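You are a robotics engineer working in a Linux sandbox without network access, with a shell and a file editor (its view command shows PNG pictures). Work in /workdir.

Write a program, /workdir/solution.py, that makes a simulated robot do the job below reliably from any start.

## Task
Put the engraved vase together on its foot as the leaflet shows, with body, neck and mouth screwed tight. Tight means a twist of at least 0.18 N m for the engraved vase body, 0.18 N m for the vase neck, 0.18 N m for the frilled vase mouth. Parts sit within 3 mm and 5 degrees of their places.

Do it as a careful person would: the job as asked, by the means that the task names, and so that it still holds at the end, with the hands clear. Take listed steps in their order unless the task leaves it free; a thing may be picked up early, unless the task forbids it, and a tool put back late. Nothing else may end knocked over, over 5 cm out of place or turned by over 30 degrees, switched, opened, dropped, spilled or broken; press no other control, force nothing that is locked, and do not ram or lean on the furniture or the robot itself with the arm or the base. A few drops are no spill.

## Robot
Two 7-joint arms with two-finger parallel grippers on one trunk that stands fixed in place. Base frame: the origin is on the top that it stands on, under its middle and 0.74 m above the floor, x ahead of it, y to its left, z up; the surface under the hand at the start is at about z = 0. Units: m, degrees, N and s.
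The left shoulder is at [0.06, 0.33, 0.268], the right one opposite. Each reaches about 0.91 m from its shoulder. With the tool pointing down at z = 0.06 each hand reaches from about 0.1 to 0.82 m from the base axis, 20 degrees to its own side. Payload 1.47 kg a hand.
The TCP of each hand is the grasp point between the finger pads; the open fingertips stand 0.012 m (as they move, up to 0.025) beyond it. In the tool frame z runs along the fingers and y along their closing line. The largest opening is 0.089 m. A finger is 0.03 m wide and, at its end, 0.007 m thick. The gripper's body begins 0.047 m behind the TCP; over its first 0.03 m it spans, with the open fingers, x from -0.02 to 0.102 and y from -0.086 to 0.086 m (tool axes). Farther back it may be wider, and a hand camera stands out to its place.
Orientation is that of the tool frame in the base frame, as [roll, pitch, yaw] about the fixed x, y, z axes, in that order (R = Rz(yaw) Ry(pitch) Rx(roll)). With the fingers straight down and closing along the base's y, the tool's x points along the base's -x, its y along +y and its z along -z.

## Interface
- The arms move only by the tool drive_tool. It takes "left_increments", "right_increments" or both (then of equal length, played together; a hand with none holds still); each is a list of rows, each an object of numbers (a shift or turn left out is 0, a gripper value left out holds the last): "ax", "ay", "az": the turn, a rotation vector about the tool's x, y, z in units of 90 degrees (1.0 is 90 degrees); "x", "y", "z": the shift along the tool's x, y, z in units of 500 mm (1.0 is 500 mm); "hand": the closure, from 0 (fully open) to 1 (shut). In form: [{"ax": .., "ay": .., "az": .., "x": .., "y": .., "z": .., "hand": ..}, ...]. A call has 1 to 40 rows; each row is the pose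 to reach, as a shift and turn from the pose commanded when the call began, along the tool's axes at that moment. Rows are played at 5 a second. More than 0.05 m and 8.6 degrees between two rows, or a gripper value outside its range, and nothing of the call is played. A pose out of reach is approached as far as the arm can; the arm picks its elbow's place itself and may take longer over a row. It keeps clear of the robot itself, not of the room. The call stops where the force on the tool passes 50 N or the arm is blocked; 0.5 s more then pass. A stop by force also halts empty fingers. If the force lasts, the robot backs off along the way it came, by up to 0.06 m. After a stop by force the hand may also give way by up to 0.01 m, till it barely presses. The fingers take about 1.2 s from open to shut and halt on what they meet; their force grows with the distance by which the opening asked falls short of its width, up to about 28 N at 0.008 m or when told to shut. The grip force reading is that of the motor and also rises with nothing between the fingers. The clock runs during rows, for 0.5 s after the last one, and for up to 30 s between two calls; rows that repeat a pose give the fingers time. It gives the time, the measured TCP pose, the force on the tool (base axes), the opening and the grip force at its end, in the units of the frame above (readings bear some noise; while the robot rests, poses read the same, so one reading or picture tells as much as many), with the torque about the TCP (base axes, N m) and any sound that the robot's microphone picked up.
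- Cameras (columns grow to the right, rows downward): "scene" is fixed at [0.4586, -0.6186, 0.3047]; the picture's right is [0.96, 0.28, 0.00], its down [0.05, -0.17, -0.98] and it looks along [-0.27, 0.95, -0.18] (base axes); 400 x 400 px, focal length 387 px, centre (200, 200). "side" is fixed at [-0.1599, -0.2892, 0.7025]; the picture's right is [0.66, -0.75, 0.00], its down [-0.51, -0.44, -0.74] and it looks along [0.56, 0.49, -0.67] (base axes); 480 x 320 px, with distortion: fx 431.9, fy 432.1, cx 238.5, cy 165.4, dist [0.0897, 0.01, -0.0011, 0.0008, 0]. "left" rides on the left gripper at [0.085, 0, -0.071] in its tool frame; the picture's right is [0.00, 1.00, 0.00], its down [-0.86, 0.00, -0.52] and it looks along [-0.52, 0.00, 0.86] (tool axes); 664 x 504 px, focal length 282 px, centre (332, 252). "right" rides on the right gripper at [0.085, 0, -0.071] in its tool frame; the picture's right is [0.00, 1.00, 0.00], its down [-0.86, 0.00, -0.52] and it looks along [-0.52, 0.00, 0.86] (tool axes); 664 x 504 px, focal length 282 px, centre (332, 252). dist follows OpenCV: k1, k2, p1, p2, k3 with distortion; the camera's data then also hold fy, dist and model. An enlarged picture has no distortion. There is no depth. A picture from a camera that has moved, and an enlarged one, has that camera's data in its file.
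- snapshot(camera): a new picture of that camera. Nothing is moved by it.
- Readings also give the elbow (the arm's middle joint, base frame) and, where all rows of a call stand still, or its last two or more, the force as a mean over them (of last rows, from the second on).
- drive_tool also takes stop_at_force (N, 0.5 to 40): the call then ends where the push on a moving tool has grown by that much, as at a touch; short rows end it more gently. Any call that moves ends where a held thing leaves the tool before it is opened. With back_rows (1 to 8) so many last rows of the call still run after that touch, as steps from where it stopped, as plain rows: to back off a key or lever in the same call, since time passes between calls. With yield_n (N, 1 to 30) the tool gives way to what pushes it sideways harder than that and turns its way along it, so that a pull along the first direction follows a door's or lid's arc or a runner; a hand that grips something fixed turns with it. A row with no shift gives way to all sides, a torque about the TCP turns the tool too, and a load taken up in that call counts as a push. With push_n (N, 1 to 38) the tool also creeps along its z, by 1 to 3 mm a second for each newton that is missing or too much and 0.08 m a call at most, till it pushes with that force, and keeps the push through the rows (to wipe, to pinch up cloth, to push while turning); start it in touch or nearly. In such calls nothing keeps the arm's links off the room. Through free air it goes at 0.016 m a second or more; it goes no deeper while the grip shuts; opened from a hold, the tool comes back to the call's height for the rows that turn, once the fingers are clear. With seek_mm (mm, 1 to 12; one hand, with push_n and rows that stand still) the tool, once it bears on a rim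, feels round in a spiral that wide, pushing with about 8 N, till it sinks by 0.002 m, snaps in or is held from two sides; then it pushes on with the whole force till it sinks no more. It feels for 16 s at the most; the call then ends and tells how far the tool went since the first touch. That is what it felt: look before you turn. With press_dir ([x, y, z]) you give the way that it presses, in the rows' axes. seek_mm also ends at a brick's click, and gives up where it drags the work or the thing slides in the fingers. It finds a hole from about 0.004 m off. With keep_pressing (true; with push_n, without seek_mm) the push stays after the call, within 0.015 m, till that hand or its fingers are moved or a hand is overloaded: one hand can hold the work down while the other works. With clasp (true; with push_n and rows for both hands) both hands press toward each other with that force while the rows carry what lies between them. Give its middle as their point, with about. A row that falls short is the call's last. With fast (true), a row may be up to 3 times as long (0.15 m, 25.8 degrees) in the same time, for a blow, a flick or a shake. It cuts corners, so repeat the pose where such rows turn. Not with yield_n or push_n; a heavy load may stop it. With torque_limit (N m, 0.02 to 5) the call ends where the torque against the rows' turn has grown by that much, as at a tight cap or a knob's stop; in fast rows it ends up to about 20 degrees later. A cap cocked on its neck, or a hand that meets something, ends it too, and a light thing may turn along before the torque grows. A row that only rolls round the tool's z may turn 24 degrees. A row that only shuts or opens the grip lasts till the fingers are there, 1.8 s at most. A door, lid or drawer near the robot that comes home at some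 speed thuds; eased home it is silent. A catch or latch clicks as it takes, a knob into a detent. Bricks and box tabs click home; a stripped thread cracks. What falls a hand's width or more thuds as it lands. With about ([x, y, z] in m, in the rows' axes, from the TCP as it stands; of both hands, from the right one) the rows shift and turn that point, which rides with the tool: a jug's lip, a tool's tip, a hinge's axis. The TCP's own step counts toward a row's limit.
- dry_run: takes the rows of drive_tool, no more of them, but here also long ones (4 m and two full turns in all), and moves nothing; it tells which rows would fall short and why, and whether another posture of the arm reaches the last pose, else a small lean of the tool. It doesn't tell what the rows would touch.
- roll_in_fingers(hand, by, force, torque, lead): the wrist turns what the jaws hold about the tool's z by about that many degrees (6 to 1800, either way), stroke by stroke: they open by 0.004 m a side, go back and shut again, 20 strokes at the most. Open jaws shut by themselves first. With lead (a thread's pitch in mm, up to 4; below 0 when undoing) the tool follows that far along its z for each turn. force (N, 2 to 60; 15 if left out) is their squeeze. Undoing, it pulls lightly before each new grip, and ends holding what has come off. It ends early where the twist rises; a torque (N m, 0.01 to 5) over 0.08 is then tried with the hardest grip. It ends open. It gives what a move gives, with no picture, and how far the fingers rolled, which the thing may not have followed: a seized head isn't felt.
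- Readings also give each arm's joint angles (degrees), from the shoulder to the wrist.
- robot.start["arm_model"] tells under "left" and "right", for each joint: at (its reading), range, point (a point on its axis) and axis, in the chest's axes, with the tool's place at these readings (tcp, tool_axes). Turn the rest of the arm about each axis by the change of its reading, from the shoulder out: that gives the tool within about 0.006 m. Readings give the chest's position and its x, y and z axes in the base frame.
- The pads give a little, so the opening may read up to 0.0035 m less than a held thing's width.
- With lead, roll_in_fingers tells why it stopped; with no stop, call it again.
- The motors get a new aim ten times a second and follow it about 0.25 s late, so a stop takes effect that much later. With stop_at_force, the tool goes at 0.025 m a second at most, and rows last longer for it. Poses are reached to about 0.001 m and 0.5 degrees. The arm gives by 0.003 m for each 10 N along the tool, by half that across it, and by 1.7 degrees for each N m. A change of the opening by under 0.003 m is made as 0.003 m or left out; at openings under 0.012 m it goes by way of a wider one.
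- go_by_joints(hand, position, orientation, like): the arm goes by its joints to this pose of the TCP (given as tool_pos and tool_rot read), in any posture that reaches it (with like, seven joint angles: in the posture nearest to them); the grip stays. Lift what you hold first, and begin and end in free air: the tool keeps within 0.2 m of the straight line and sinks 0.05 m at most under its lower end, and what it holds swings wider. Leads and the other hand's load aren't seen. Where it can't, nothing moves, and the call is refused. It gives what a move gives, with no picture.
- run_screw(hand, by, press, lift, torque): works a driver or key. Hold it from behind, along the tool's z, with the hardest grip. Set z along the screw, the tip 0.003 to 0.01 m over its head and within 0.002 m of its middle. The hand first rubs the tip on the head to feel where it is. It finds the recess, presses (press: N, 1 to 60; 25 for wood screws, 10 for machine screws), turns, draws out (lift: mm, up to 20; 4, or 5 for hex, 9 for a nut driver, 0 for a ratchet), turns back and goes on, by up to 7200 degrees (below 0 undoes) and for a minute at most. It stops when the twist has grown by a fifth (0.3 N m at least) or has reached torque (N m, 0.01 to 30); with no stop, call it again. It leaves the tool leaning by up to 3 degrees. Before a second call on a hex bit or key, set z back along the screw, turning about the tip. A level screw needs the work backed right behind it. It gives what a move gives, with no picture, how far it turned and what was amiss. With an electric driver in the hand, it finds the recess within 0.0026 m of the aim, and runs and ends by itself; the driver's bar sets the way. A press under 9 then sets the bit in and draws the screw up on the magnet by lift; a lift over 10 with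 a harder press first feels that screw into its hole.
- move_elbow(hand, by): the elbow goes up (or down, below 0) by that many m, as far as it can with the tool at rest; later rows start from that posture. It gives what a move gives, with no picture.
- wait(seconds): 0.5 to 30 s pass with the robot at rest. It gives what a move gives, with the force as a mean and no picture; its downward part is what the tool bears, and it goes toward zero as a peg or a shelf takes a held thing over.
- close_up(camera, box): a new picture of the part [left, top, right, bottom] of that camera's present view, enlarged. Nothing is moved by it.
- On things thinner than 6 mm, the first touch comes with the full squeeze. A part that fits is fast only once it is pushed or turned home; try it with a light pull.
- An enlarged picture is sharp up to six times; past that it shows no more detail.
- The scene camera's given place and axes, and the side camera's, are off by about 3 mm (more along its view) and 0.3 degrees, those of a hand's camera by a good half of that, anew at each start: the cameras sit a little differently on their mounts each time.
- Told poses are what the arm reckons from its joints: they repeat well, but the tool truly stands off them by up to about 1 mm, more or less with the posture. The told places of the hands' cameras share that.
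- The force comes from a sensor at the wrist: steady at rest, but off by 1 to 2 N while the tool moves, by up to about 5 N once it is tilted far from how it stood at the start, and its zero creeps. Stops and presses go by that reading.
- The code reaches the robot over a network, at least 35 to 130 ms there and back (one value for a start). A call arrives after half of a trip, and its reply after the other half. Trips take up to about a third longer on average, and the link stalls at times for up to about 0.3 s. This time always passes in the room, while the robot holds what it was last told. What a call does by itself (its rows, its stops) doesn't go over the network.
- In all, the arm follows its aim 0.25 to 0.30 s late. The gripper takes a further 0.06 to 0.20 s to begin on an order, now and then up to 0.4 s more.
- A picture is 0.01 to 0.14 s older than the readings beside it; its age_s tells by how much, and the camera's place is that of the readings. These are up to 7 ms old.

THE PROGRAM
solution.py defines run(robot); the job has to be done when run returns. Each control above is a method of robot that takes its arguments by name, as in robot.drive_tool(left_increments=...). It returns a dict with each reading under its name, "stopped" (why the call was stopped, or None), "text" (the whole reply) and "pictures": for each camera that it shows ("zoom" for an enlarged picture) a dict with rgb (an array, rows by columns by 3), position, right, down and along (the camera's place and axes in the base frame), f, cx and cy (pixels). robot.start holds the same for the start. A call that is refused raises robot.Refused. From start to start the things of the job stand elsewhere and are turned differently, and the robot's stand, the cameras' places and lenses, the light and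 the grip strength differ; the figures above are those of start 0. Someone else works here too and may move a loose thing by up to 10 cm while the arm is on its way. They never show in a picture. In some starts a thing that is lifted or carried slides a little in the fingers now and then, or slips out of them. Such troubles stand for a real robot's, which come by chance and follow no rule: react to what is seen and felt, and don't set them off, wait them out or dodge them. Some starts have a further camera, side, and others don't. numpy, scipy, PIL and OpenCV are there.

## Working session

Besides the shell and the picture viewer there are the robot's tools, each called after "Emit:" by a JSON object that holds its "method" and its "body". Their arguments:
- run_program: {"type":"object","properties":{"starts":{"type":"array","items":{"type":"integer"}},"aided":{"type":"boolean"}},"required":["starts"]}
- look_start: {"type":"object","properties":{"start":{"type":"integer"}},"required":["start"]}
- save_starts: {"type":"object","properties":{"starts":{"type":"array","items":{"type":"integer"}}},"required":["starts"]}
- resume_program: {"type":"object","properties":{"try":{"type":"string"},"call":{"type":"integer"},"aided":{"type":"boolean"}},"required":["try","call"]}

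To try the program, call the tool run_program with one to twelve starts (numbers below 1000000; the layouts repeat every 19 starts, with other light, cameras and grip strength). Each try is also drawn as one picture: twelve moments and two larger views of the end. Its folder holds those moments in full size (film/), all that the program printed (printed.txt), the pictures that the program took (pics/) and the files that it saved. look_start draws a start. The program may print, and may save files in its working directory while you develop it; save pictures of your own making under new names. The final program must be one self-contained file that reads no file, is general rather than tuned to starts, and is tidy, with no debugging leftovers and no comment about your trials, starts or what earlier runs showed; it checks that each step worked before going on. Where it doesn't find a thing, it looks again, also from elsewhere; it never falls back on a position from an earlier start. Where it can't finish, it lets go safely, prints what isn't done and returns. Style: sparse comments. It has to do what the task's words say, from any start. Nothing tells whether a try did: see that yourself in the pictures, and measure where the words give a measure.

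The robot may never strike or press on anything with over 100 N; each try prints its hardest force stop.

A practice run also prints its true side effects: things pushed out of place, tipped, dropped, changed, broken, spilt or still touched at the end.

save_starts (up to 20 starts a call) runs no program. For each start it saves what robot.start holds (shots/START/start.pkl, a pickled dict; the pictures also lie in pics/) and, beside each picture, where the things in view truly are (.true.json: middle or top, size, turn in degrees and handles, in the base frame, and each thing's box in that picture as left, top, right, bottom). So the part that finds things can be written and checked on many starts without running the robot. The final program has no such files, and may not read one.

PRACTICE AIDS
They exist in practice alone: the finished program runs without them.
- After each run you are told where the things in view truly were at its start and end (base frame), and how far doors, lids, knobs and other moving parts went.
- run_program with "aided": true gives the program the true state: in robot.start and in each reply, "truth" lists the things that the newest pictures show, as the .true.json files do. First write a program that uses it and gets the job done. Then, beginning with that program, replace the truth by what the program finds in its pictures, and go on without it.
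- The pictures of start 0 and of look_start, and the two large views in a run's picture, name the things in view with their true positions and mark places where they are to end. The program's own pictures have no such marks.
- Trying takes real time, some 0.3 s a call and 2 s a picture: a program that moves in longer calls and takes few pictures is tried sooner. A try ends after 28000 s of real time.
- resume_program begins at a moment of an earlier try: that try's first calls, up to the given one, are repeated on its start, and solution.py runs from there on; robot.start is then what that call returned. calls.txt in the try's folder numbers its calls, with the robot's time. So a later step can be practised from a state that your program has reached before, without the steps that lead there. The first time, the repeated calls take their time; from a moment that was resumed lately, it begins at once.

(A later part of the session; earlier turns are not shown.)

```bash
cd /workdir && cat src/e_view.py src/f_eye.py src/g_find.py
```

```text
# ---------------------------------------------------------------- pictures

class View:
    """A picture with its camera; for a hand's camera also the tool's pose and opening."""

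    def __init__(self, picture, tool=None, width=FULL, mount=np.zeros(6)):
        self.rgb = picture["rgb"]
        self.image = 255 * (self.rgb.astype(np.float32) / 255) ** 0.75
        self.size = np.array(self.rgb.shape[1::-1])
        self.f, self.centre = picture["f"], np.array([picture["cx"], picture["cy"]]) - 0.5
        axes = np.array([picture["right"], picture["down"], picture["along"]]).T
        self.told = np.array(picture["position"]), Rotation.from_matrix(axes).as_matrix()
        self.tool, self.width, self.own = tool, width, None
        self.remount(mount)

    def remount(self, mount):
        """Applies the measured shift and turn of the camera on its mount."""
        self.eye = self.told[0] + self.told[1] @ mount[:3]
        self.R = self.told[1] @ Rotation.from_rotvec(mount[3:]).as_matrix()

    def project(self, points):
        d = (points - self.eye) @ self.R
        return self.centre + self.f * d[..., :2] / np.maximum(d[..., 2:], 1e-3)

    def rays(self, pixels):
        d = (np.asarray(pixels, float) - self.centre) / self.f
        return unit(np.concatenate([d, np.ones_like(d[..., :1])], -1) @ self.R.T)

    def on_level(self, pixels, height):
        rays = self.rays(pixels)
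        return self.eye + rays * (height - self.eye[2]) / np.minimum(rays[..., 2:], -1e-3)

    def scale(self, point):
        """Pixels a metre at a point."""
        return self.f / max((point - self.eye) @ self.R[:, 2], 1e-3)

    def inside(self, pixels, border=2):
        return ((pixels >= border) & (pixels <= self.size - 1 - border)).all(-1)

    def sample(self, pixels):
        pixels = pixels.astype(np.float32)
        return cv2.remap(self.image, pixels[..., 0], pixels[..., 1], cv2.INTER_LINEAR, borderMode=cv2.BORDER_REPLICATE)

    def behind_hand(self, points, margin=0.0015):
        """Which points the camera's own gripper hides."""
        hidden = np.zeros(points.shape[:-1], bool)
        if self.tool is None:
            return hidden
        p, R = self.tool
        eye, ray = (self.eye - p) @ R, (points - self.eye) @ R + 1e-12
        half, tip = self.width / 2, fingertip(self.width)
        boxes = [((-0.03, -0.055, -0.2), (0.022, 0.055, -0.047))]
        for s in (-1, 1):
            boxes += [((-0.016, s * (half + 0.001), tip - 0.04), (0.016, s * (half + 0.008), tip)),
                      ((-0.009, s * (half + 0.001), tip - 0.055), (0.009, s * (half + 0.019), tip - 0.008)),
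                      ((-0.010, s * min(half, 0.008), -0.06), (0.010, s * (half + 0.045), tip - 0.052))]
        for a, b in boxes:
            near, far = (np.minimum(a, b) - margin - eye) / ray, (np.maximum(a, b) + margin - eye) / ray
            enter, leave = np.minimum(near, far).max(-1), np.maximum(near, far).min(-1)
            hidden |= (enter < leave) & (enter < 1) & (leave > 0)
        return hidden

    def gripper_mask(self, pixels):
        """Which pixels show the camera's own gripper."""
        grid = np.stack(np.meshgrid(*(np.arange(0, n + 4, 4) for n in self.size)), -1)
        if self.own is None:
            self.own = self.behind_hand(self.eye + self.rays(grid), 0.004)
        u, v = np.moveaxis(np.round(np.clip(pixels, 0, self.size - 1) / 4).astype(int), -1, 0)
        return self.own[v, u]


class Trace:
    """A part's edges as a view should show them at a pose, and where the picture has them."""

    def __init__(self, view, part, pose, screens=(), spacing=2.5):
        self.view, self.scale = view, view.scale(pose.at(part.height / 2))
        points, tangents, outline = part.edges(pose, view.eye, max(0.0008, spacing / self.scale))
        pixels = view.project(points)
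        keep = view.inside(pixels, 4) & ~view.behind_hand(points) & (points[:, 2] > -0.003)
        open_to_eye = ~part.hides(pose, points, view.eye)
        keep &= open_to_eye
        for other, its_pose in screens:
            keep[keep] = ~other.hides(its_pose, points[keep], view.eye)
        self.share = keep.sum() / max(open_to_eye.sum(), 1)
        if keep.any():
            self.scale = view.scale(points[keep].mean(0))
        self.points, self.pixels, self.outline = points[keep], pixels[keep], outline[keep]
        self.along = unit(view.project(self.points + 1e-4 * tangents[keep]) - self.pixels)
        self.normals = self.along[:, ::-1] * [1, -1]
        self.pose = pose

    def strengths(self, reach):
        """Sharp contrast across each edge point, for offsets of -reach to reach pixels."""
        offsets = np.arange(-reach - 4, reach + 4.5, 0.5)
        across = self.pixels[:, None] + offsets[:, None] * self.normals[:, None]
        spread = (-2, -1, 0, 1, 2) if self.scale > 2500 else (-1, 0, 1)
        colours = np.mean([self.view.sample(across + k * self.along[:, None]) for k in spread], 0)
        slope = np.linalg.norm(ndimage.gaussian_filter1d(colours, 1.6, axis=1, order=1), axis=-1) * 2
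        flank = np.minimum(slope[:, :-16], slope[:, 16:])
        return offsets[8:-8], np.maximum(slope[:, 8:-8] - 0.7 * flank, 0), slope[:, 8:-8]

    def snap(self, reach):
        """Finds the picture's edge next to each point, within reach (m)."""
        reach = int(np.clip(np.ceil(reach * self.scale), 2, 60))
        offsets, sharp, slope = self.strengths(reach)
        peak = np.zeros_like(sharp, bool)
        peak[:, 1:-1] = (slope[:, 1:-1] >= slope[:, :-2]) & (slope[:, 1:-1] > slope[:, 2:])
        merit = peak * sharp / (sharp + 8) * np.exp(-(offsets / reach) ** 2)
        rows, best = np.arange(len(merit)), np.clip(merit.argmax(1), 1, len(offsets) - 2)
        a, b, c = (slope[rows, best + k] for k in (-1, 0, 1))
        self.offsets = offsets[best] + 0.25 * np.clip((a - c) / np.minimum(a - 2 * b + c, -1e-6), -1, 1)
        contrast = sharp[rows, best] * peak[rows, best]
        self.weights = contrast ** 2 / (contrast ** 2 + 16)
        self.noise = np.hypot(0.35, 0.00008 * self.scale)
        return self

    def misses(self, pose):
        """How far the edges would lie from the picture's at another pose, in units of their noise."""
        points = pose.p + (self.points - self.pose.p) @ align(self.pose.axis, pose.axis).T
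        return (((self.view.project(points) - self.pixels) * self.normals).sum(1) - self.offsets) / self.noise

    def support(self):
        """The share of the edges that the picture bears out."""
        if len(self.points) < 8:
            return 0.0
        self.snap(0.001)
        agree = self.weights * np.exp(-(self.offsets / (2.5 * self.noise)) ** 2)
        return float(np.average(agree, weights=np.where(self.outline, 1.0, 0.4)))


def nudged(pose, change):
    return Pose(pose.p + change[:3], pose.axis + frame(pose.axis)[:, :2] @ change[3:5])


def descend(residuals, steps, rounds=3):
    """Gauss-Newton from zero. residuals(x) gives edge misses, their weights and prior terms."""
    x = np.zeros(len(steps))
    for _ in range(rounds):
        misses, weights, prior = residuals(x)
        spread = max(1.5, 2 * np.median(np.abs(misses[weights > 0.3]))) if (weights > 0.3).any() else 1.5
        w = np.r_[np.sqrt(weights / (1 + (misses / spread) ** 2) ** 2 / 8), np.ones(len(prior))]
        now = np.r_[misses, prior]
        J = np.column_stack([np.concatenate(residuals(x + d)[::2]) - now for d in np.diag(steps)]) * w[:, None]
        x -= steps * np.linalg.solve(J.T @ J + 1e-6 * np.eye(len(x)), J.T @ (w * now))
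    return x


class Sweep:
    """A view's edges by direction, at a scale (pixels a metre at a point), for sliding parts over."""

    def __init__(self, view, point, scale, reach):
        self.view, self.shrink = view, min(1.0, scale / view.scale(point))
        self.n = n = int(np.ceil(reach * view.scale(point) * self.shrink))
        small = cv2.resize(view.image, None, fx=self.shrink, fy=self.shrink, interpolation=cv2.INTER_AREA)
        small = cv2.GaussianBlur(small, (0, 0), 0.7)
        gx, gy = (cv2.Sobel(small, cv2.CV_32F, *d) / 8 for d in ((1, 0), (0, 1)))
        whole = (gx * gx + gy * gy).sum(2)
        maps = []
        for a, b, _ in map(heading, np.arange(16) * 11.25):
            across = ((a * gx + b * gy) ** 2).sum(2)
            edge = (np.maximum(5 * across - 4 * whole, 0) / (whole + 30)).astype(np.float32)
            maps.append(np.pad(edge - 0.6 * cv2.GaussianBlur(edge, (0, 0), 3), n + 1))
        self.windows = np.lib.stride_tricks.sliding_window_view(np.array(maps), (2 * n + 1,) * 2, (1, 2))

    def slide(self, part, pose, screens=()):
        """The pose, shifted across the line of sight or along the table, whose edges lie best on the picture's."""
        trace = Trace(self.view, part, pose, screens, 2.0 / self.shrink)
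        if len(trace.points) < 8:
            return pose, 0.0
        view, centre = self.view, trace.points.mean(0)
        u, v = (np.round((trace.pixels + 0.5) * self.shrink - 0.5).astype(int) + 1).T
        way = np.round(np.degrees(np.arctan2(*trace.normals.T[::-1])) / 11.25).astype(int) % 16
        weights = np.where(trace.outline, 1.0, 0.5)
        total = np.tensordot(weights / weights.sum(), self.windows[way, v, u], 1)
        shift = (np.array(np.unravel_index(total.argmax(), total.shape)[::-1]) - self.n) / self.shrink
        ray = view.rays(view.project(centre) + shift)
        normal = UP if ray[2] < -0.5 else ray
        moved = view.eye + ray * ((centre - view.eye) @ normal) / (ray @ normal)
        return Pose(pose.p + moved - centre, pose.axis), float(total.max())


def fit(views, part, pose, prior, reach=0.002, screens=()):
    """Lays a part's edges on the pictures. Gives its pose and the share of edges borne out."""
    screens = {view: screens.get(view, ()) if isinstance(screens, dict) else screens for view in views}
    for share in (1.0, 0.7, 0.5, 0.3, 0.2, 0.2):
        traces = [t for t in (Trace(v, part, pose, screens[v]) for v in views) if len(t.points) >= 8]
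        if not traces:
            return pose, 0.0
        weights = np.concatenate([t.snap(max(0.0005, reach * share)).weights for t in traces])

        def residuals(x):
            moved = nudged(pose, x)
            return np.concatenate([t.misses(moved) for t in traces]), weights, prior(moved)

        pose = nudged(pose, descend(residuals, np.array([1e-4] * 3 + [2e-3] * 2)))
    return pose, float(np.mean([Trace(v, part, pose, screens[v]).support() for v in views]))


def near(pose, shift, tilt):
    """A prior that keeps a fit near a pose: shift in m for each axis, tilt in degrees."""
    return lambda new: np.r_[(new.p - pose.p) / shift, (new.axis - pose.axis) / np.radians(tilt)]


def resting(part, tilt, pose):
    """A prior that keeps a part on the table at its tilt of rest."""
    def prior(new):
        lean = angle(new.axis, UP) - tilt
        return np.r_[(new.p - pose.p)[:2] / 0.006, (new.p[2] - part.rest_height(tilt)) / 0.0007, lean / 0.3,
                     (new.axis - pose.axis) / (0.1 if 10 < tilt < 170 else 0.004)]
    return prior


class Eye:
    """A hand's camera."""

    def __init__(self, arm):
        self.arm = arm
        view = View(arm.cell.robot.start["pictures"][arm.name])
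        self.f, self.centre, self.size = view.f, view.centre, view.size
        self.offset, self.axes = arm.R.T @ (view.eye - arm.p), arm.R.T @ view.R
        self.mount = np.zeros(6)
        self.calibrated = False

    def view(self, picture):
        view = View(picture, None, self.arm.width, self.mount)
        R = view.told[1] @ self.axes.T
        view.tool = view.told[0] - R @ self.offset, R
        return view

    def whole(self):
        return self.view(self.arm.cell.call("snapshot", camera=self.arm.name)["pictures"][self.arm.name])

    def close(self, points, margin):
        """An enlarged picture of the points and of margin (m) around them."""
        d = ((np.atleast_2d(points) - self.arm.p) @ self.arm.R - self.offset) @ self.axes - self.mount[:3]
        depth = np.maximum(d[:, 2:], 0.03)
        pixels, extra = self.centre + self.f * d[:, :2] / depth, self.f * margin / depth
        low, high = (pixels - extra).min(0), (pixels + extra).max(0)
        half = self.size / 2 * np.clip(((high - low) / self.size).max(), 1 / 6, 0.98)
        middle = np.clip((low + high) / 2, half, self.size - half)
        box = [int(round(v)) for v in (*(middle - half), *(middle + half))]
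        return self.view(self.arm.cell.call("close_up", camera=self.arm.name, box=box)["pictures"]["zoom"])

    def at(self, part, pose, margin=0.008):
        return self.close(part.rims(pose), margin)

    def calibrate(self, rounds, part, pose):
        """Finds the camera's true seat from rounds of pictures of a standing part; within a round only the wrist turned."""
        views = [view for group in rounds for view in group]
        owner = [i for i, group in enumerate(rounds) for _ in group]
        rough = [Sweep(view, pose.p, 1800, 0.008).slide(part, pose)[0] for view in views]
        seen = [fit([view], part, guess, near(guess, 0.003, 0.2)) for view, guess in zip(views, rough)]
        if min(score for _, score in seen) < 0.35:
            return False
        traces = [Trace(view, part, found).snap(0.0005) for view, (found, _) in zip(views, seen)]
        weights = np.concatenate([trace.weights for trace in traces])

        def residuals(x):
            places = pose.p * [1, 1, 0] + x[6:].reshape(-1, 3)
            for view in views:
                view.remount(x[:6])
            misses = [trace.misses(Pose(places[i])) for trace, i in zip(traces, owner)]
            prior = np.r_[x[:3] / 0.002, x[3:6] / 0.003, places[:, 2] / 0.0005, np.diff(places, axis=0).ravel() / 0.0003]
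            return np.concatenate(misses), weights, prior

        x = descend(residuals, np.r_[[1e-4] * 3, [5e-4] * 3, [1e-4] * 3 * len(rounds)], 8)
        misses = residuals(x)[0]
        self.calibrated = bool(np.median(np.abs(misses[weights > 0.5])) < 2 and length(x[:3]) < 0.008)
        if self.calibrated:
            self.mount = x[:6]
        return self.calibrated


# ---------------------------------------------------------------- finding things

def find_leaflet(views):
    """The leaflet's front edge, where the table turns bright along a line of the leaflet's width."""
    best = 0.0, None
    xs, ys = np.arange(0.38, 0.68, 0.002), np.arange(-0.6, 0.9, 0.005)
    span = int(2 * LEAFLET_HALF / 0.005)
    for yaw in np.arange(-20, 20.1, 1.0):
        back, across = heading(yaw), heading(yaw + 90)
        points = xs[:, None, None] * back + ys[:, None] * across
        total, count = np.zeros((2, len(xs), len(ys)))
        for view in views:
            pixels = [view.project(points + d * back) for d in (-0.012, -0.003, 0.003)]
            far, table, paper = (view.sample(p).mean(-1) + 5 for p in pixels)
            seen = view.inside(pixels[0]) & view.inside(pixels[2]) & ~view.gripper_mask(pixels[2])
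            total += seen * (np.clip((paper - np.maximum(table, far)) / table, 0, 0.12) - 0.05)
            count += seen
        score = ndimage.uniform_filter1d(total / np.maximum(count, 1), span, axis=1, mode="constant") / 0.07
        i, j = np.unravel_index(score.argmax(), score.shape)
        if score[i, j] > best[0]:
            best = score[i, j], (points[i, j] - 0.003 * back, back, LEAFLET_HALF + 0.012)
    return best


def free_table(view, cell):
    """Mask of the pixels that show the table's working area."""
    pixels = np.stack(np.meshgrid(*(np.arange(1.5, n, 4) for n in view.size)), -1)
    rays, spots = view.rays(pixels), view.on_level(pixels, 0)
    free = ((spots[..., :2] > AREA[0]) & (spots[..., :2] < AREA[1])).all(-1) & ~view.gripper_mask(pixels)
    for height in np.arange(0, 0.28, 0.02):
        free &= cell.room.leaflet_distance(view.on_level(pixels, height)) > 0.01
    balls = [(np.array(a) + t * (np.array(b) - a), r) for a, b, r in Room.STAND for t in np.linspace(0, 1, 12)]
    for arm in cell.arms.values():
        centres, radii = arm.chain.balls(arm.q, arm.tool_balls())
        balls += [ball for ball in zip(centres[0], radii) if length(ball[0] - view.eye) > 0.25]
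        balls += [(arm.base + z * UP, 0.056) for z in np.arange(0.02, 0.26, 0.02)]
        free &= np.linalg.norm(spots - arm.base, axis=-1) > 0.07
    for centre, radius in balls:
        free &= rays @ unit(centre - view.eye) < np.sqrt(max(0, 1 - (radius / length(centre - view.eye)) ** 2))
    return cv2.resize(free.astype(np.uint8), tuple(view.size), interpolation=cv2.INTER_NEAREST) > 0


def blobs(view, free):
    """The outlines, as pixels, of the patches of sharp edges on the free table."""
    smooth = cv2.GaussianBlur(view.image, (0, 0), 0.8)
    slope = np.sqrt(sum((cv2.Sobel(smooth, cv2.CV_32F, *d) ** 2).sum(2) for d in ((1, 0), (0, 1)))) / 8
    edges = (slope > max(6.0, 4 * np.median(slope[free]))) & free
    patches = cv2.morphologyEx(edges.astype(np.uint8), cv2.MORPH_CLOSE, np.ones((5, 5), np.uint8))
    found = []
    for contour in cv2.findContours(patches, cv2.RETR_EXTERNAL, cv2.CHAIN_APPROX_SIMPLE)[0]:
        hull = cv2.convexHull(contour)[:, 0]
        sides = cv2.minAreaRect(view.on_level(hull, 0.01)[:, :2].astype(np.float32))[1]
        if min(sides) > 0.022 and max(sides) < 0.3:
            found.append(hull.astype(float))
    return found


def brassy(view, part, pose):
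    """The share of a part's picture that is of a warmer colour than its surroundings."""
    hull = silhouette(view, part, pose).astype(np.int32)
    inside = cv2.fillConvexPoly(np.zeros(view.rgb.shape[:2], np.uint8), hull, 1) > 0
    smooth = cv2.blur(view.image, (5, 5))
    warmth = (smooth[..., 0] - smooth[..., 2]) / (smooth[..., 0] + smooth[..., 2] + 60)
    return float(np.mean(warmth[inside] > np.median(warmth[~inside]) + 0.12)) if inside.any() and not inside.all() else 0.0


def settle(view, part, tilt, pose, reach, screens=()):
    """Fits a resting part to a close picture, from a pose that is within reach (m) of the true one."""
    centre, yaw = pose.at(part.height / 2), bearing(pose.axis)
    sweep = Sweep(view, centre, 1800, reach)
    swings = np.linspace(-1, 1, 9) * np.degrees(0.012 / part.height) if 10 < tilt < 170 else [0]
    pose = max((sweep.slide(part, part.at_rest(centre, tilt, yaw + swing), screens) for swing in swings),
               key=lambda found: found[1])[0]
    return fit([view], part, pose, resting(part, tilt, pose), 0.0015, screens)


def recognise(view, outline, parts):
    """How each of the parts would lie within an outline on the table: (score, part, pose)."""
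    (x, y), size, _ = cv2.minAreaRect(outline[:, :2].astype(np.float32))
    spot = np.array([x, y, 0.01])
    sweep = Sweep(view, spot, 1000, max(0.012, max(size) / 2 - 0.008))
    found = []
    for part in parts:
        for tilt in RESTS[part]:
            lying = 10 < tilt < 170
            if max(size) < 0.75 * max(2 * part.radius, lying * part.height):
                continue
            yaws = range(0, 360, 3 if part is BODY else 10) if lying else [0]
            tries = sorted((sweep.slide(part, part.at_rest(spot, tilt, yaw)) for yaw in yaws), key=lambda t: -t[1])
            for pose in [tries[0][0]] + [pose for pose, _ in tries if pose.axis @ tries[0][0].axis < 0.7][:1]:
                pose, score = settle(view, part, tilt, sweep.slide(part, pose)[0], 0.005)
                score *= min(1, Trace(view, part, pose).share / 0.7) * (0.75 if tilt > 170 else 1)
                if BRASS.get(part) == (brassy(view, part, pose) < 0.06):
                    score *= 0.5
                found.append((score, part, pose))
    return found


def silhouette(view, part, pose):
    return cv2.convexHull(view.project(part.rims(pose)).astype(np.float32))


def share_within(inner, outer):
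    return cv2.intersectConvexConvex(inner, outer)[0] / max(cv2.contourArea(inner), 1.0)


def scan(arm, view, wanted):
    """The poses of those wanted parts that are seen in a view of the table."""
    room = arm.cell.room
    found, guesses = {}, []
    for outline in blobs(view, free_table(view, arm.cell)):
        hull = outline.astype(np.float32)
        there = [(part, silhouette(view, part, pose)) for part, pose in room.poses.items()]
        there = [(part, shape) for part, shape in there if share_within(shape, hull) > 0.3]
        fixed = [part for part, _ in there if part not in wanted]
        if fixed and sum(share_within(hull, shape) for part, shape in there if part in fixed) > 0.45:
            continue
        if len(there) == 1 and share_within(there[0][1], hull) > 0.85 and share_within(hull, there[0][1]) > 0.5:
            found[there[0][0]] = room.poses[there[0][0]]
            continue
        guesses.append(view.on_level(outline, 0.01))
    missing = [part for part in wanted if part not in found]
    guesses = [guess for outline in guesses if missing
               for guess in recognise(arm.eye.close(outline, 0.012), outline, missing)]
    for score, part, pose in sorted(guesses, key=lambda guess: -guess[0]):
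        taken = [*found.items(), *((other, at) for other, at in room.poses.items() if other not in wanted)]
        core, shape = part.balls(pose)[:, :3], silhouette(view, part, pose)
        if score > 0.36 and part not in found and all(
                other.distance(core, at).min() > 0 and share_within(shape, silhouette(view, other, at)) < 0.4
                for other, at in taken):
            found[part] = part.at_rest(pose.at(part.height / 2), part.rest_tilt(pose), bearing(pose.axis))
    return {part: pose for part, pose in found.items() if part in wanted}


VIEWPOINTS = [("left", (0.34, 0.10, 0.44), 180, -8), ("left", (0.34, 0.38, 0.44), 180, -8),
              ("right", (0.34, -0.15, 0.44), 180, -8), ("left", (0.36, 0.16, 0.36), 180, 12),
              ("left", (0.30, 0.52, 0.36), -120, 10), ("left", (0.36, 0.25, 0.40), -90, -10),
              ("right", (0.36, -0.10, 0.40), 90, -10), ("right", (0.36, -0.10, 0.36), 150, 12)]


def survey(cell, wanted, needed):
    """Finds the wanted parts anew, from one viewpoint after another until the needed ones are seen."""
    found = {}
    for name, p, yaw, tilt in VIEWPOINTS:
        arm = cell.arms[name]
        try:
            arm.take_up(arm.plan([(np.array(p), downward(yaw, tilt), 0)]))
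        except Trouble:
            continue
        view = arm.eye.whole()
        if len(cell.overviews) < 3:
            cell.overviews.append(view)
            score, leaflet = find_leaflet(cell.overviews)
            if score > 0.25:
                cell.room.leaflet = leaflet
        found.update(scan(arm, view, [part for part in wanted if part not in found]))
        cell.room.poses.update(found)
        if all(part in found for part in needed):
            break
    return found
```

```bash
cd /workdir && cat src/h_hand.py
```

```text
# ---------------------------------------------------------------- taking and putting down

HOVER = 0.07
# The leans to a part's axis at which it is taken, by its tilt of rest.
LEANS = {**{(part, 0): (15, 30) for part in PARTS}, (BODY, 0): (45, 65), (BODY, 84.7): (45, 51, 64, 72),
         (NECK, 99.9): (45, 50, 55, 60), (MOUTH, 66.9): (25, 40, 55)}


class Grip:
    """A way to hold a part: its pose in the tool frame, and its width between the pads."""

    def __init__(self, part, pose, width, cost=0.0):
        self.part, self.pose, self.width, self.cost = part, pose, width, cost
        self.opening = min(FULL, max(width + 0.022, 2 * part.radius + 0.012))

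    @classmethod
    def from_above(cls, part, cost=0.0):
        height, width = TOP_GRIP[part]
        return cls(part, Pose((0, 0, height + fingertip(width)), -UP), width, cost)

    @classmethod
    def from_below(cls, part):
        height, width = BOTTOM_GRIP[part]
        return cls(part, Pose((0, 0, fingertip(width) - height), UP), width)

    @classmethod
    def slanted(cls, part, pose, lean, side, to_stand=True):
        """The surest hold, at a lean to the part's axis, that keeps the fingers off the table."""
        axis = np.array([side * np.sin(np.radians(lean)), 0, -np.cos(np.radians(lean))])
        heights, deepest = HOLDS[part]
        best = None
        for height in heights:
            width = 2 * part.radius_at(height)
            stands = [(height, np.radians(-lean))] * to_stand
            if pose.axis[2] < 0.9:
                stands.append((pose.at(height)[2], np.radians(angle(pose.axis, UP) - lean)))
            for aside in np.linspace(-0.01, 0.01, 11):
                depth = min(deepest, *((z - 0.002 - 0.015 * abs(np.sin(t)) + aside * np.sin(t)) / np.cos(t) for z, t in stands))
                merit = min(depth, 0.015 - abs(aside)) - 0.01 * abs(aside)
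                grip = cls(part, Pose((side * aside, 0, fingertip(width) - depth) - height * axis, axis), width)
                palm = np.array([ball for ball in hand_balls(width) if ball[2] < -0.035])
                if (best is None or merit > best[0]) and (part.distance(palm[:, :3], grip.pose) - palm[:, 3]).min() > 0.005:
                    best = merit, grip
        if best is None or best[0] < 0.001:
            return None
        blocks_view = part is BODY and side > 0
        best[1].cost = 0.01 * lean + 150 * max(0, min(deepest, 0.006) - best[0]) + 0.4 * blocks_view
        return best[1]

    def tool(self, pose, roll):
        """The tool's pose for the part's, rolled about the part's axis."""
        R = frame(pose.axis, UP if abs(pose.axis[2]) < 0.9 else heading(0)) @ turn(UP, roll)
        R = R @ frame(self.pose.axis, -UP if abs(self.pose.axis[2]) < 0.99 else heading(0)).T
        return pose.p - R @ self.pose.p, R


def takes(arm, pose, grips):
    """The ways to take a resting part with the grips: (cost, (grip, roll), posture), best first."""
    ways = []
    for grip in grips:
        rolls = range(-180, 180, 20) if abs(pose.axis[2]) > 0.9 else [0]
        targets = [(*grip.tool(pose, roll), grip.cost) for roll in rolls]
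        ways += [(cost, (grip, rolls[i]), q)
                 for cost, i, q in arm.plan(targets, HOVER, hand_balls(grip.opening), [grip.part])]
    return sorted(ways, key=lambda way: way[0])


def by_cost(ways_of):
    """The arms with their ways, the one with the cheapest way first."""
    return sorted(ways_of.items(), key=lambda item: item[1][0][0] if item[1] else np.inf)


def overhead(arm, spot, low, high, width=FULL, skip=(), least=0.003):
    """The ways to point down over a spot, free to roll and to sink from high to low."""
    out = bearing(spot - arm.base)
    targets = [(spot * [1, 1, 0] + low * UP, downward(out + aside), 0) for aside in (0, -60, 60)]
    return arm.plan(targets, high - low, rolled_balls(width), skip, least)


def calibrate(arm):
    """Measures how the hand's camera sits, by rolling the wrist over a standing part."""
    room = arm.cell.room
    for part in (REEDED, WIDE, SMALL, room.vase, SHOULDER):
        if arm.eye.calibrated:
            return
        pose = room.poses.get(part)
        ways = pose and overhead(arm, pose.p, part.height + 0.05, part.height + 0.15)
        if not ways:
            continue
        arm.jaws(FULL)
        arm.take_up(ways)
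        pose = look_at(arm, part)
        rounds = []
        for height, rolls in ((0.15, (-110, 0, 110)), (0.05, (110, 0, -110))):
            arm.line(pose.at(part.height + height))
            rounds.append([])
            for roll in rolls:
                arm.wind(roll)
                rounds[-1].append(arm.eye.at(part, pose, 0.012))
        arm.line(pose.at(part.height + 0.12))
        arm.eye.calibrate(rounds, part, pose)
    if not arm.eye.calibrated:
        raise Trouble(f"the {arm.name} camera's seat could not be measured")


def look_at(arm, part):
    """The pose of a part on the table, from a close picture."""
    room = arm.cell.room
    pose = room.poses[part]
    tilt = part.rest_tilt(pose)
    screens = [(other, at) for other, at in room.poses.items() if other is not part and length(at.p - pose.p) < 0.2]
    pose, score = settle(arm.eye.at(part, pose, 0.012), part, tilt, pose, 0.012, screens)
    if score < 0.3:
        raise (VaseGone if part is room.vase else Trouble)(f"the {part.name} is not where it was")
    return part.at_rest(pose.at(part.height / 2), tilt, bearing(pose.axis))


def look_in_hand(arm):
    """Measures how the held part sits in the fingers: about as it did, or slid and swung."""
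    part = arm.held
    view = arm.eye.at(part, arm.in_hand.out_of(arm.p, arm.R), 0.012)
    guess = arm.in_hand.out_of(*view.tool)
    z = view.tool[1][:, 2]
    steady = near(guess, 0.003, 0.3)
    pose, score = fit([view], part, guess, lambda new: np.r_[steady(new), (new.p - guess.p) @ z / 0.0002], 0.003)
    starts = [guess, Sweep(view, guess.p, 1800, 0.01).slide(part, guess)[0]]
    if score < 0.8:
        starts += [Pose(guess.p - drop * UP, guess.axis) for drop in np.arange(-0.002, 0.0121, 0.002)]
    if score < 0.4:
        pads = view.tool[0] + 0.01 * z
        swings = [turn(view.tool[1][:, 1], degrees) for degrees in (-6, 6, -12, 12, -20, 20)]
        starts += [Pose(pads + swing @ (guess.p - pads), swing @ guess.axis) for swing in swings]
    slid = max((fit([view], part, start, near(start, 0.004, 5), 0.003) for start in starts), key=lambda result: result[1])
    if slid[1] > 1.1 * score:
        pose, score = fit([view], part, slid[0], near(slid[0], 0.004, 5), 0.0015)
    if score < 0.25:
        raise Trouble(f"the {part.name} does not sit in the fingers as it should")
    arm.in_hand = pose.into(*view.tool)


def push(arm, goal, force, step=0.001):
    """Goes straight to goal, unless something holds against that with about this force. Tells whether it did."""
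    for _ in range(6):
        before = arm.p
        if not arm.line(goal, step=step, stop_at_force=force)["stopped"]:
            return False
        if length(arm.p - before) < 0.0015:
            break
    return True


def pick(arm, part, ways):
    """Takes a part up by one of the ways. Tells whether the arm could get there."""
    room = arm.cell.room
    arm.jaws(ways[0][1][0].opening)
    try:
        grip, roll = arm.take_up(ways)
    except NoWay:
        return False
    for _ in range(3):
        before, room.poses[part] = room.poses[part], look_at(arm, part)
        p, R = grip.tool(room.poses[part], roll)
        if length(room.poses[part].p - before.p) < 0.002:
            break
        arm.line(p - HOVER * R[:, 2], R)
    arm.way_out = grip.opening, HOVER
    arm.line(p - 0.05 * R[:, 2], R, width=grip.opening)
    push(arm, p, 5, 0.004)
    if length(arm.p - p) > 0.003:
        raise Trouble(f"the fingers met something on their way to the {part.name}")
    if not -0.006 < arm.jaws(grip.width - 0.012) - grip.width < 0.008:
        raise Trouble(f"the fingers missed the {part.name}")
    arm.held, arm.in_hand, arm.held_width = part, room.poses.pop(part).into(arm.p, arm.R), arm.width
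    arm.line(arm.p + 0.02 * UP)
    arm.line(arm.p - 0.04 * arm.R[:, 2])
    look_in_hand(arm)
    arm.way_out = None
    return True


def tool_for(arm, pose):
    """The nearest tool pose that brings the held part to a pose."""
    R = align(arm.R @ arm.in_hand.axis, pose.axis) @ arm.R
    return pose.p - R @ arm.in_hand.p, R


def free_spots(cell, part, start, arms):
    """Clear places on the table, handy for the arms and not far from start: (place, cost), best first."""
    room = cell.room
    grid = np.array([(x, y, 0.0) for x in np.arange(0.12, 0.5, 0.015) for y in np.arange(-0.36, 0.58, 0.015)])
    gap = np.min([room.distance(grid + height * UP, [part]) for height in (0.004, 0.02, 0.1)], 0) - part.radius
    cost = 30 * np.maximum(0, 0.08 - gap) + np.linalg.norm(grid - start * [1, 1, 0], axis=1) + 100 * (gap < 0.02)
    if part is not room.vase and room.vase in room.poses:
        cost += 15 * np.maximum(0, 0.18 - np.linalg.norm(grid - room.poses[room.vase].p, axis=1))
    for arm in cell.arms.values():
        cost += 15 * np.maximum(0, 0.24 - np.linalg.norm(grid - arm.base, axis=1))
    for group in arms:
        cost += 15 * np.min([np.maximum(0, abs(np.linalg.norm(grid - arm.base, axis=1) - 0.44) - 0.1) for arm in group], 0)
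    spots = []
    for i in np.argsort(cost):
        if cost[i] < 100 and len(spots) < 8 and all(length(grid[i] - spot) > 0.06 for spot, _ in spots):
            spots.append((grid[i], cost[i]))
    return spots


def landings(arm, grip, rests):
    """The ways to bring a part, held with a grip, to one of the rests (pose, roll, cost)."""
    targets = [(*grip.tool(pose, roll), cost) for pose, roll, cost in rests]
    tool = np.vstack([hand_balls(grip.opening), grip.part.balls(grip.pose)])
    return [(cost, rests[i][0], q) for cost, i, q in arm.plan(targets, HOVER, tool, [grip.part])]


def standing(spots):
    return [(Pose(spot), roll, cost) for spot, cost in spots for roll in range(0, 360, 30)]


def put_down(arm, rests):
    part = arm.held
    grip = Grip(part, arm.in_hand, arm.held_width)
    pose = arm.take_up(landings(arm, grip, rests))
    look_in_hand(arm)
    p, R = tool_for(arm, pose)
    arm.way_out = grip.opening, HOVER + 0.01
    arm.line(p + 0.03 * UP, R)
    push(arm, p + 0.005 * UP, 4, 0.003)
    push(arm, p - 0.004 * UP, 3, 0.0006)
    if arm.p[2] > p[2] + 0.004:
        raise Trouble(f"something is in the way where the {part.name} is to stand")
    arm.cell.room.poses[part], arm.held = pose, None
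    arm.back_out()


def slanted_grips(part, pose):
    leans = LEANS.get((part, part.rest_tilt(pose)), ())
    return [grip for lean in leans for side in (1, -1) if (grip := Grip.slanted(part, pose, lean, side))]


def handy_rests(cell, part, tilt, spots):
    """Poses on the spots from which a lying part is easily stood up: (pose, cost)."""
    rests = [(part.at_rest(spot, tilt, yaw), cost) for spot, cost in spots for yaw in range(0, 360, 30)]
    costs = {}
    for grip in slanted_grips(part, rests[0][0])[:2]:
        targets = [(*grip.tool(pose, 0), cost) for pose, cost in rests]
        for arm in cell.arms.values():
            for cost, i, _ in arm.plan(targets, HOVER, hand_balls(grip.opening), [part], 0.01):
                costs[i] = min(cost, costs.get(i, cost))
    return [(rests[i][0], costs[i]) for i in sorted(costs, key=costs.get)[:30]]


def carry(cell, part, grips, rests):
    """Moves a part to one of the rests, which depend on the grip's roll. Tells whether a hand could."""
    pose = cell.room.poses[part]
    options = [(ways, arm) for grip in grips for arm in cell.arms.values() if (ways := takes(arm, pose, [grip]))]
    for ways, arm in sorted(options, key=lambda option: option[0][0][0]):
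        grip, roll = ways[0][1]
        if landings(arm, grip, rests(roll)) and pick(arm, part, ways):
            put_down(arm, rests(roll))
            return True
    return False


def hand_over(giver):
    """Passes a part that is held from below to the other hand, which takes it from above."""
    part, taker = giver.held, giver.other
    held, grip = Grip(part, giver.in_hand, giver.held_width), Grip.from_above(part)
    meeting = Pose((0.33, 0, 0.16), taker.base - giver.base)
    giver.take_up(giver.plan([(*held.tool(meeting, 0), 0)]))
    look_in_hand(giver)
    pose = giver.in_hand.out_of(giver.p, giver.R)
    targets = [(*grip.tool(pose, roll), 0) for roll in (90, -90)]
    taker.jaws(grip.opening)
    p, R, _ = targets[taker.take_up(taker.plan(targets, HOVER + 0.03, beside=giver.q, least=-0.02), alone=False)]
    taker.way_out = grip.opening, HOVER + 0.03
    push(taker, p, 4, 0.004)
    if length(taker.p - p) > 0.003 or not -0.006 < taker.jaws(grip.width - 0.012) - grip.width < 0.008:
        raise Trouble(f"the {part.name} could not be handed over")
    taker.held, taker.in_hand, taker.held_width = part, pose.into(taker.p, taker.R), taker.width
    giver.held, giver.way_out = None, (held.opening, HOVER)
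    giver.back_out()
    taker.back_out()
    look_in_hand(taker)


def shift(cell, part, spots):
    """Stands a part upright on one of the spots; a part that lies awkwardly is only laid down better."""
    pose = cell.room.poses[part]
    tilt = part.rest_tilt(pose)
    if tilt > 170:
        for arm, ways in by_cost({arm: takes(arm, pose, [Grip.from_below(part)]) for arm in cell.arms.values()}):
            if ways and pick(arm, part, ways):
                hand_over(arm)
                return put_down(arm.other, standing(free_spots(cell, part, arm.other.p, [[arm.other]])))
    if carry(cell, part, slanted_grips(part, pose) + [Grip.from_above(part)] * (tilt == 0), lambda _: standing(spots)):
        return
    if 10 < tilt < 170 and spots:
        rests = handy_rests(cell, part, tilt, spots)
        grips = [Grip.slanted(part, pose, tilt + aslant, side, False) for aslant in (0, -25, 25) for side in (1, -1)]
        if carry(cell, part, [grip for grip in grips if grip], lambda roll: [(at, roll, cost) for at, cost in rests]):
            return
    raise Trouble(f"no hand can take the {part.name} as it lies")


def fetch(cell, part, arms):
    """Has one of the arms, each given with a cost, take a part from above. Gives that arm."""
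    for _ in range(4):
        pose = cell.room.poses[part]
        if part.rest_tilt(pose) == 0:
            options = {arm: takes(arm, pose, [Grip.from_above(part, cost)]) for arm, cost in arms.items()}
            for arm, ways in by_cost(options):
                if ways and pick(arm, part, ways):
                    return arm
        shift(cell, part, free_spots(cell, part, pose.at(part.height / 2), [arms]))
    raise Trouble(f"no place was found to take the {part.name} from")
```

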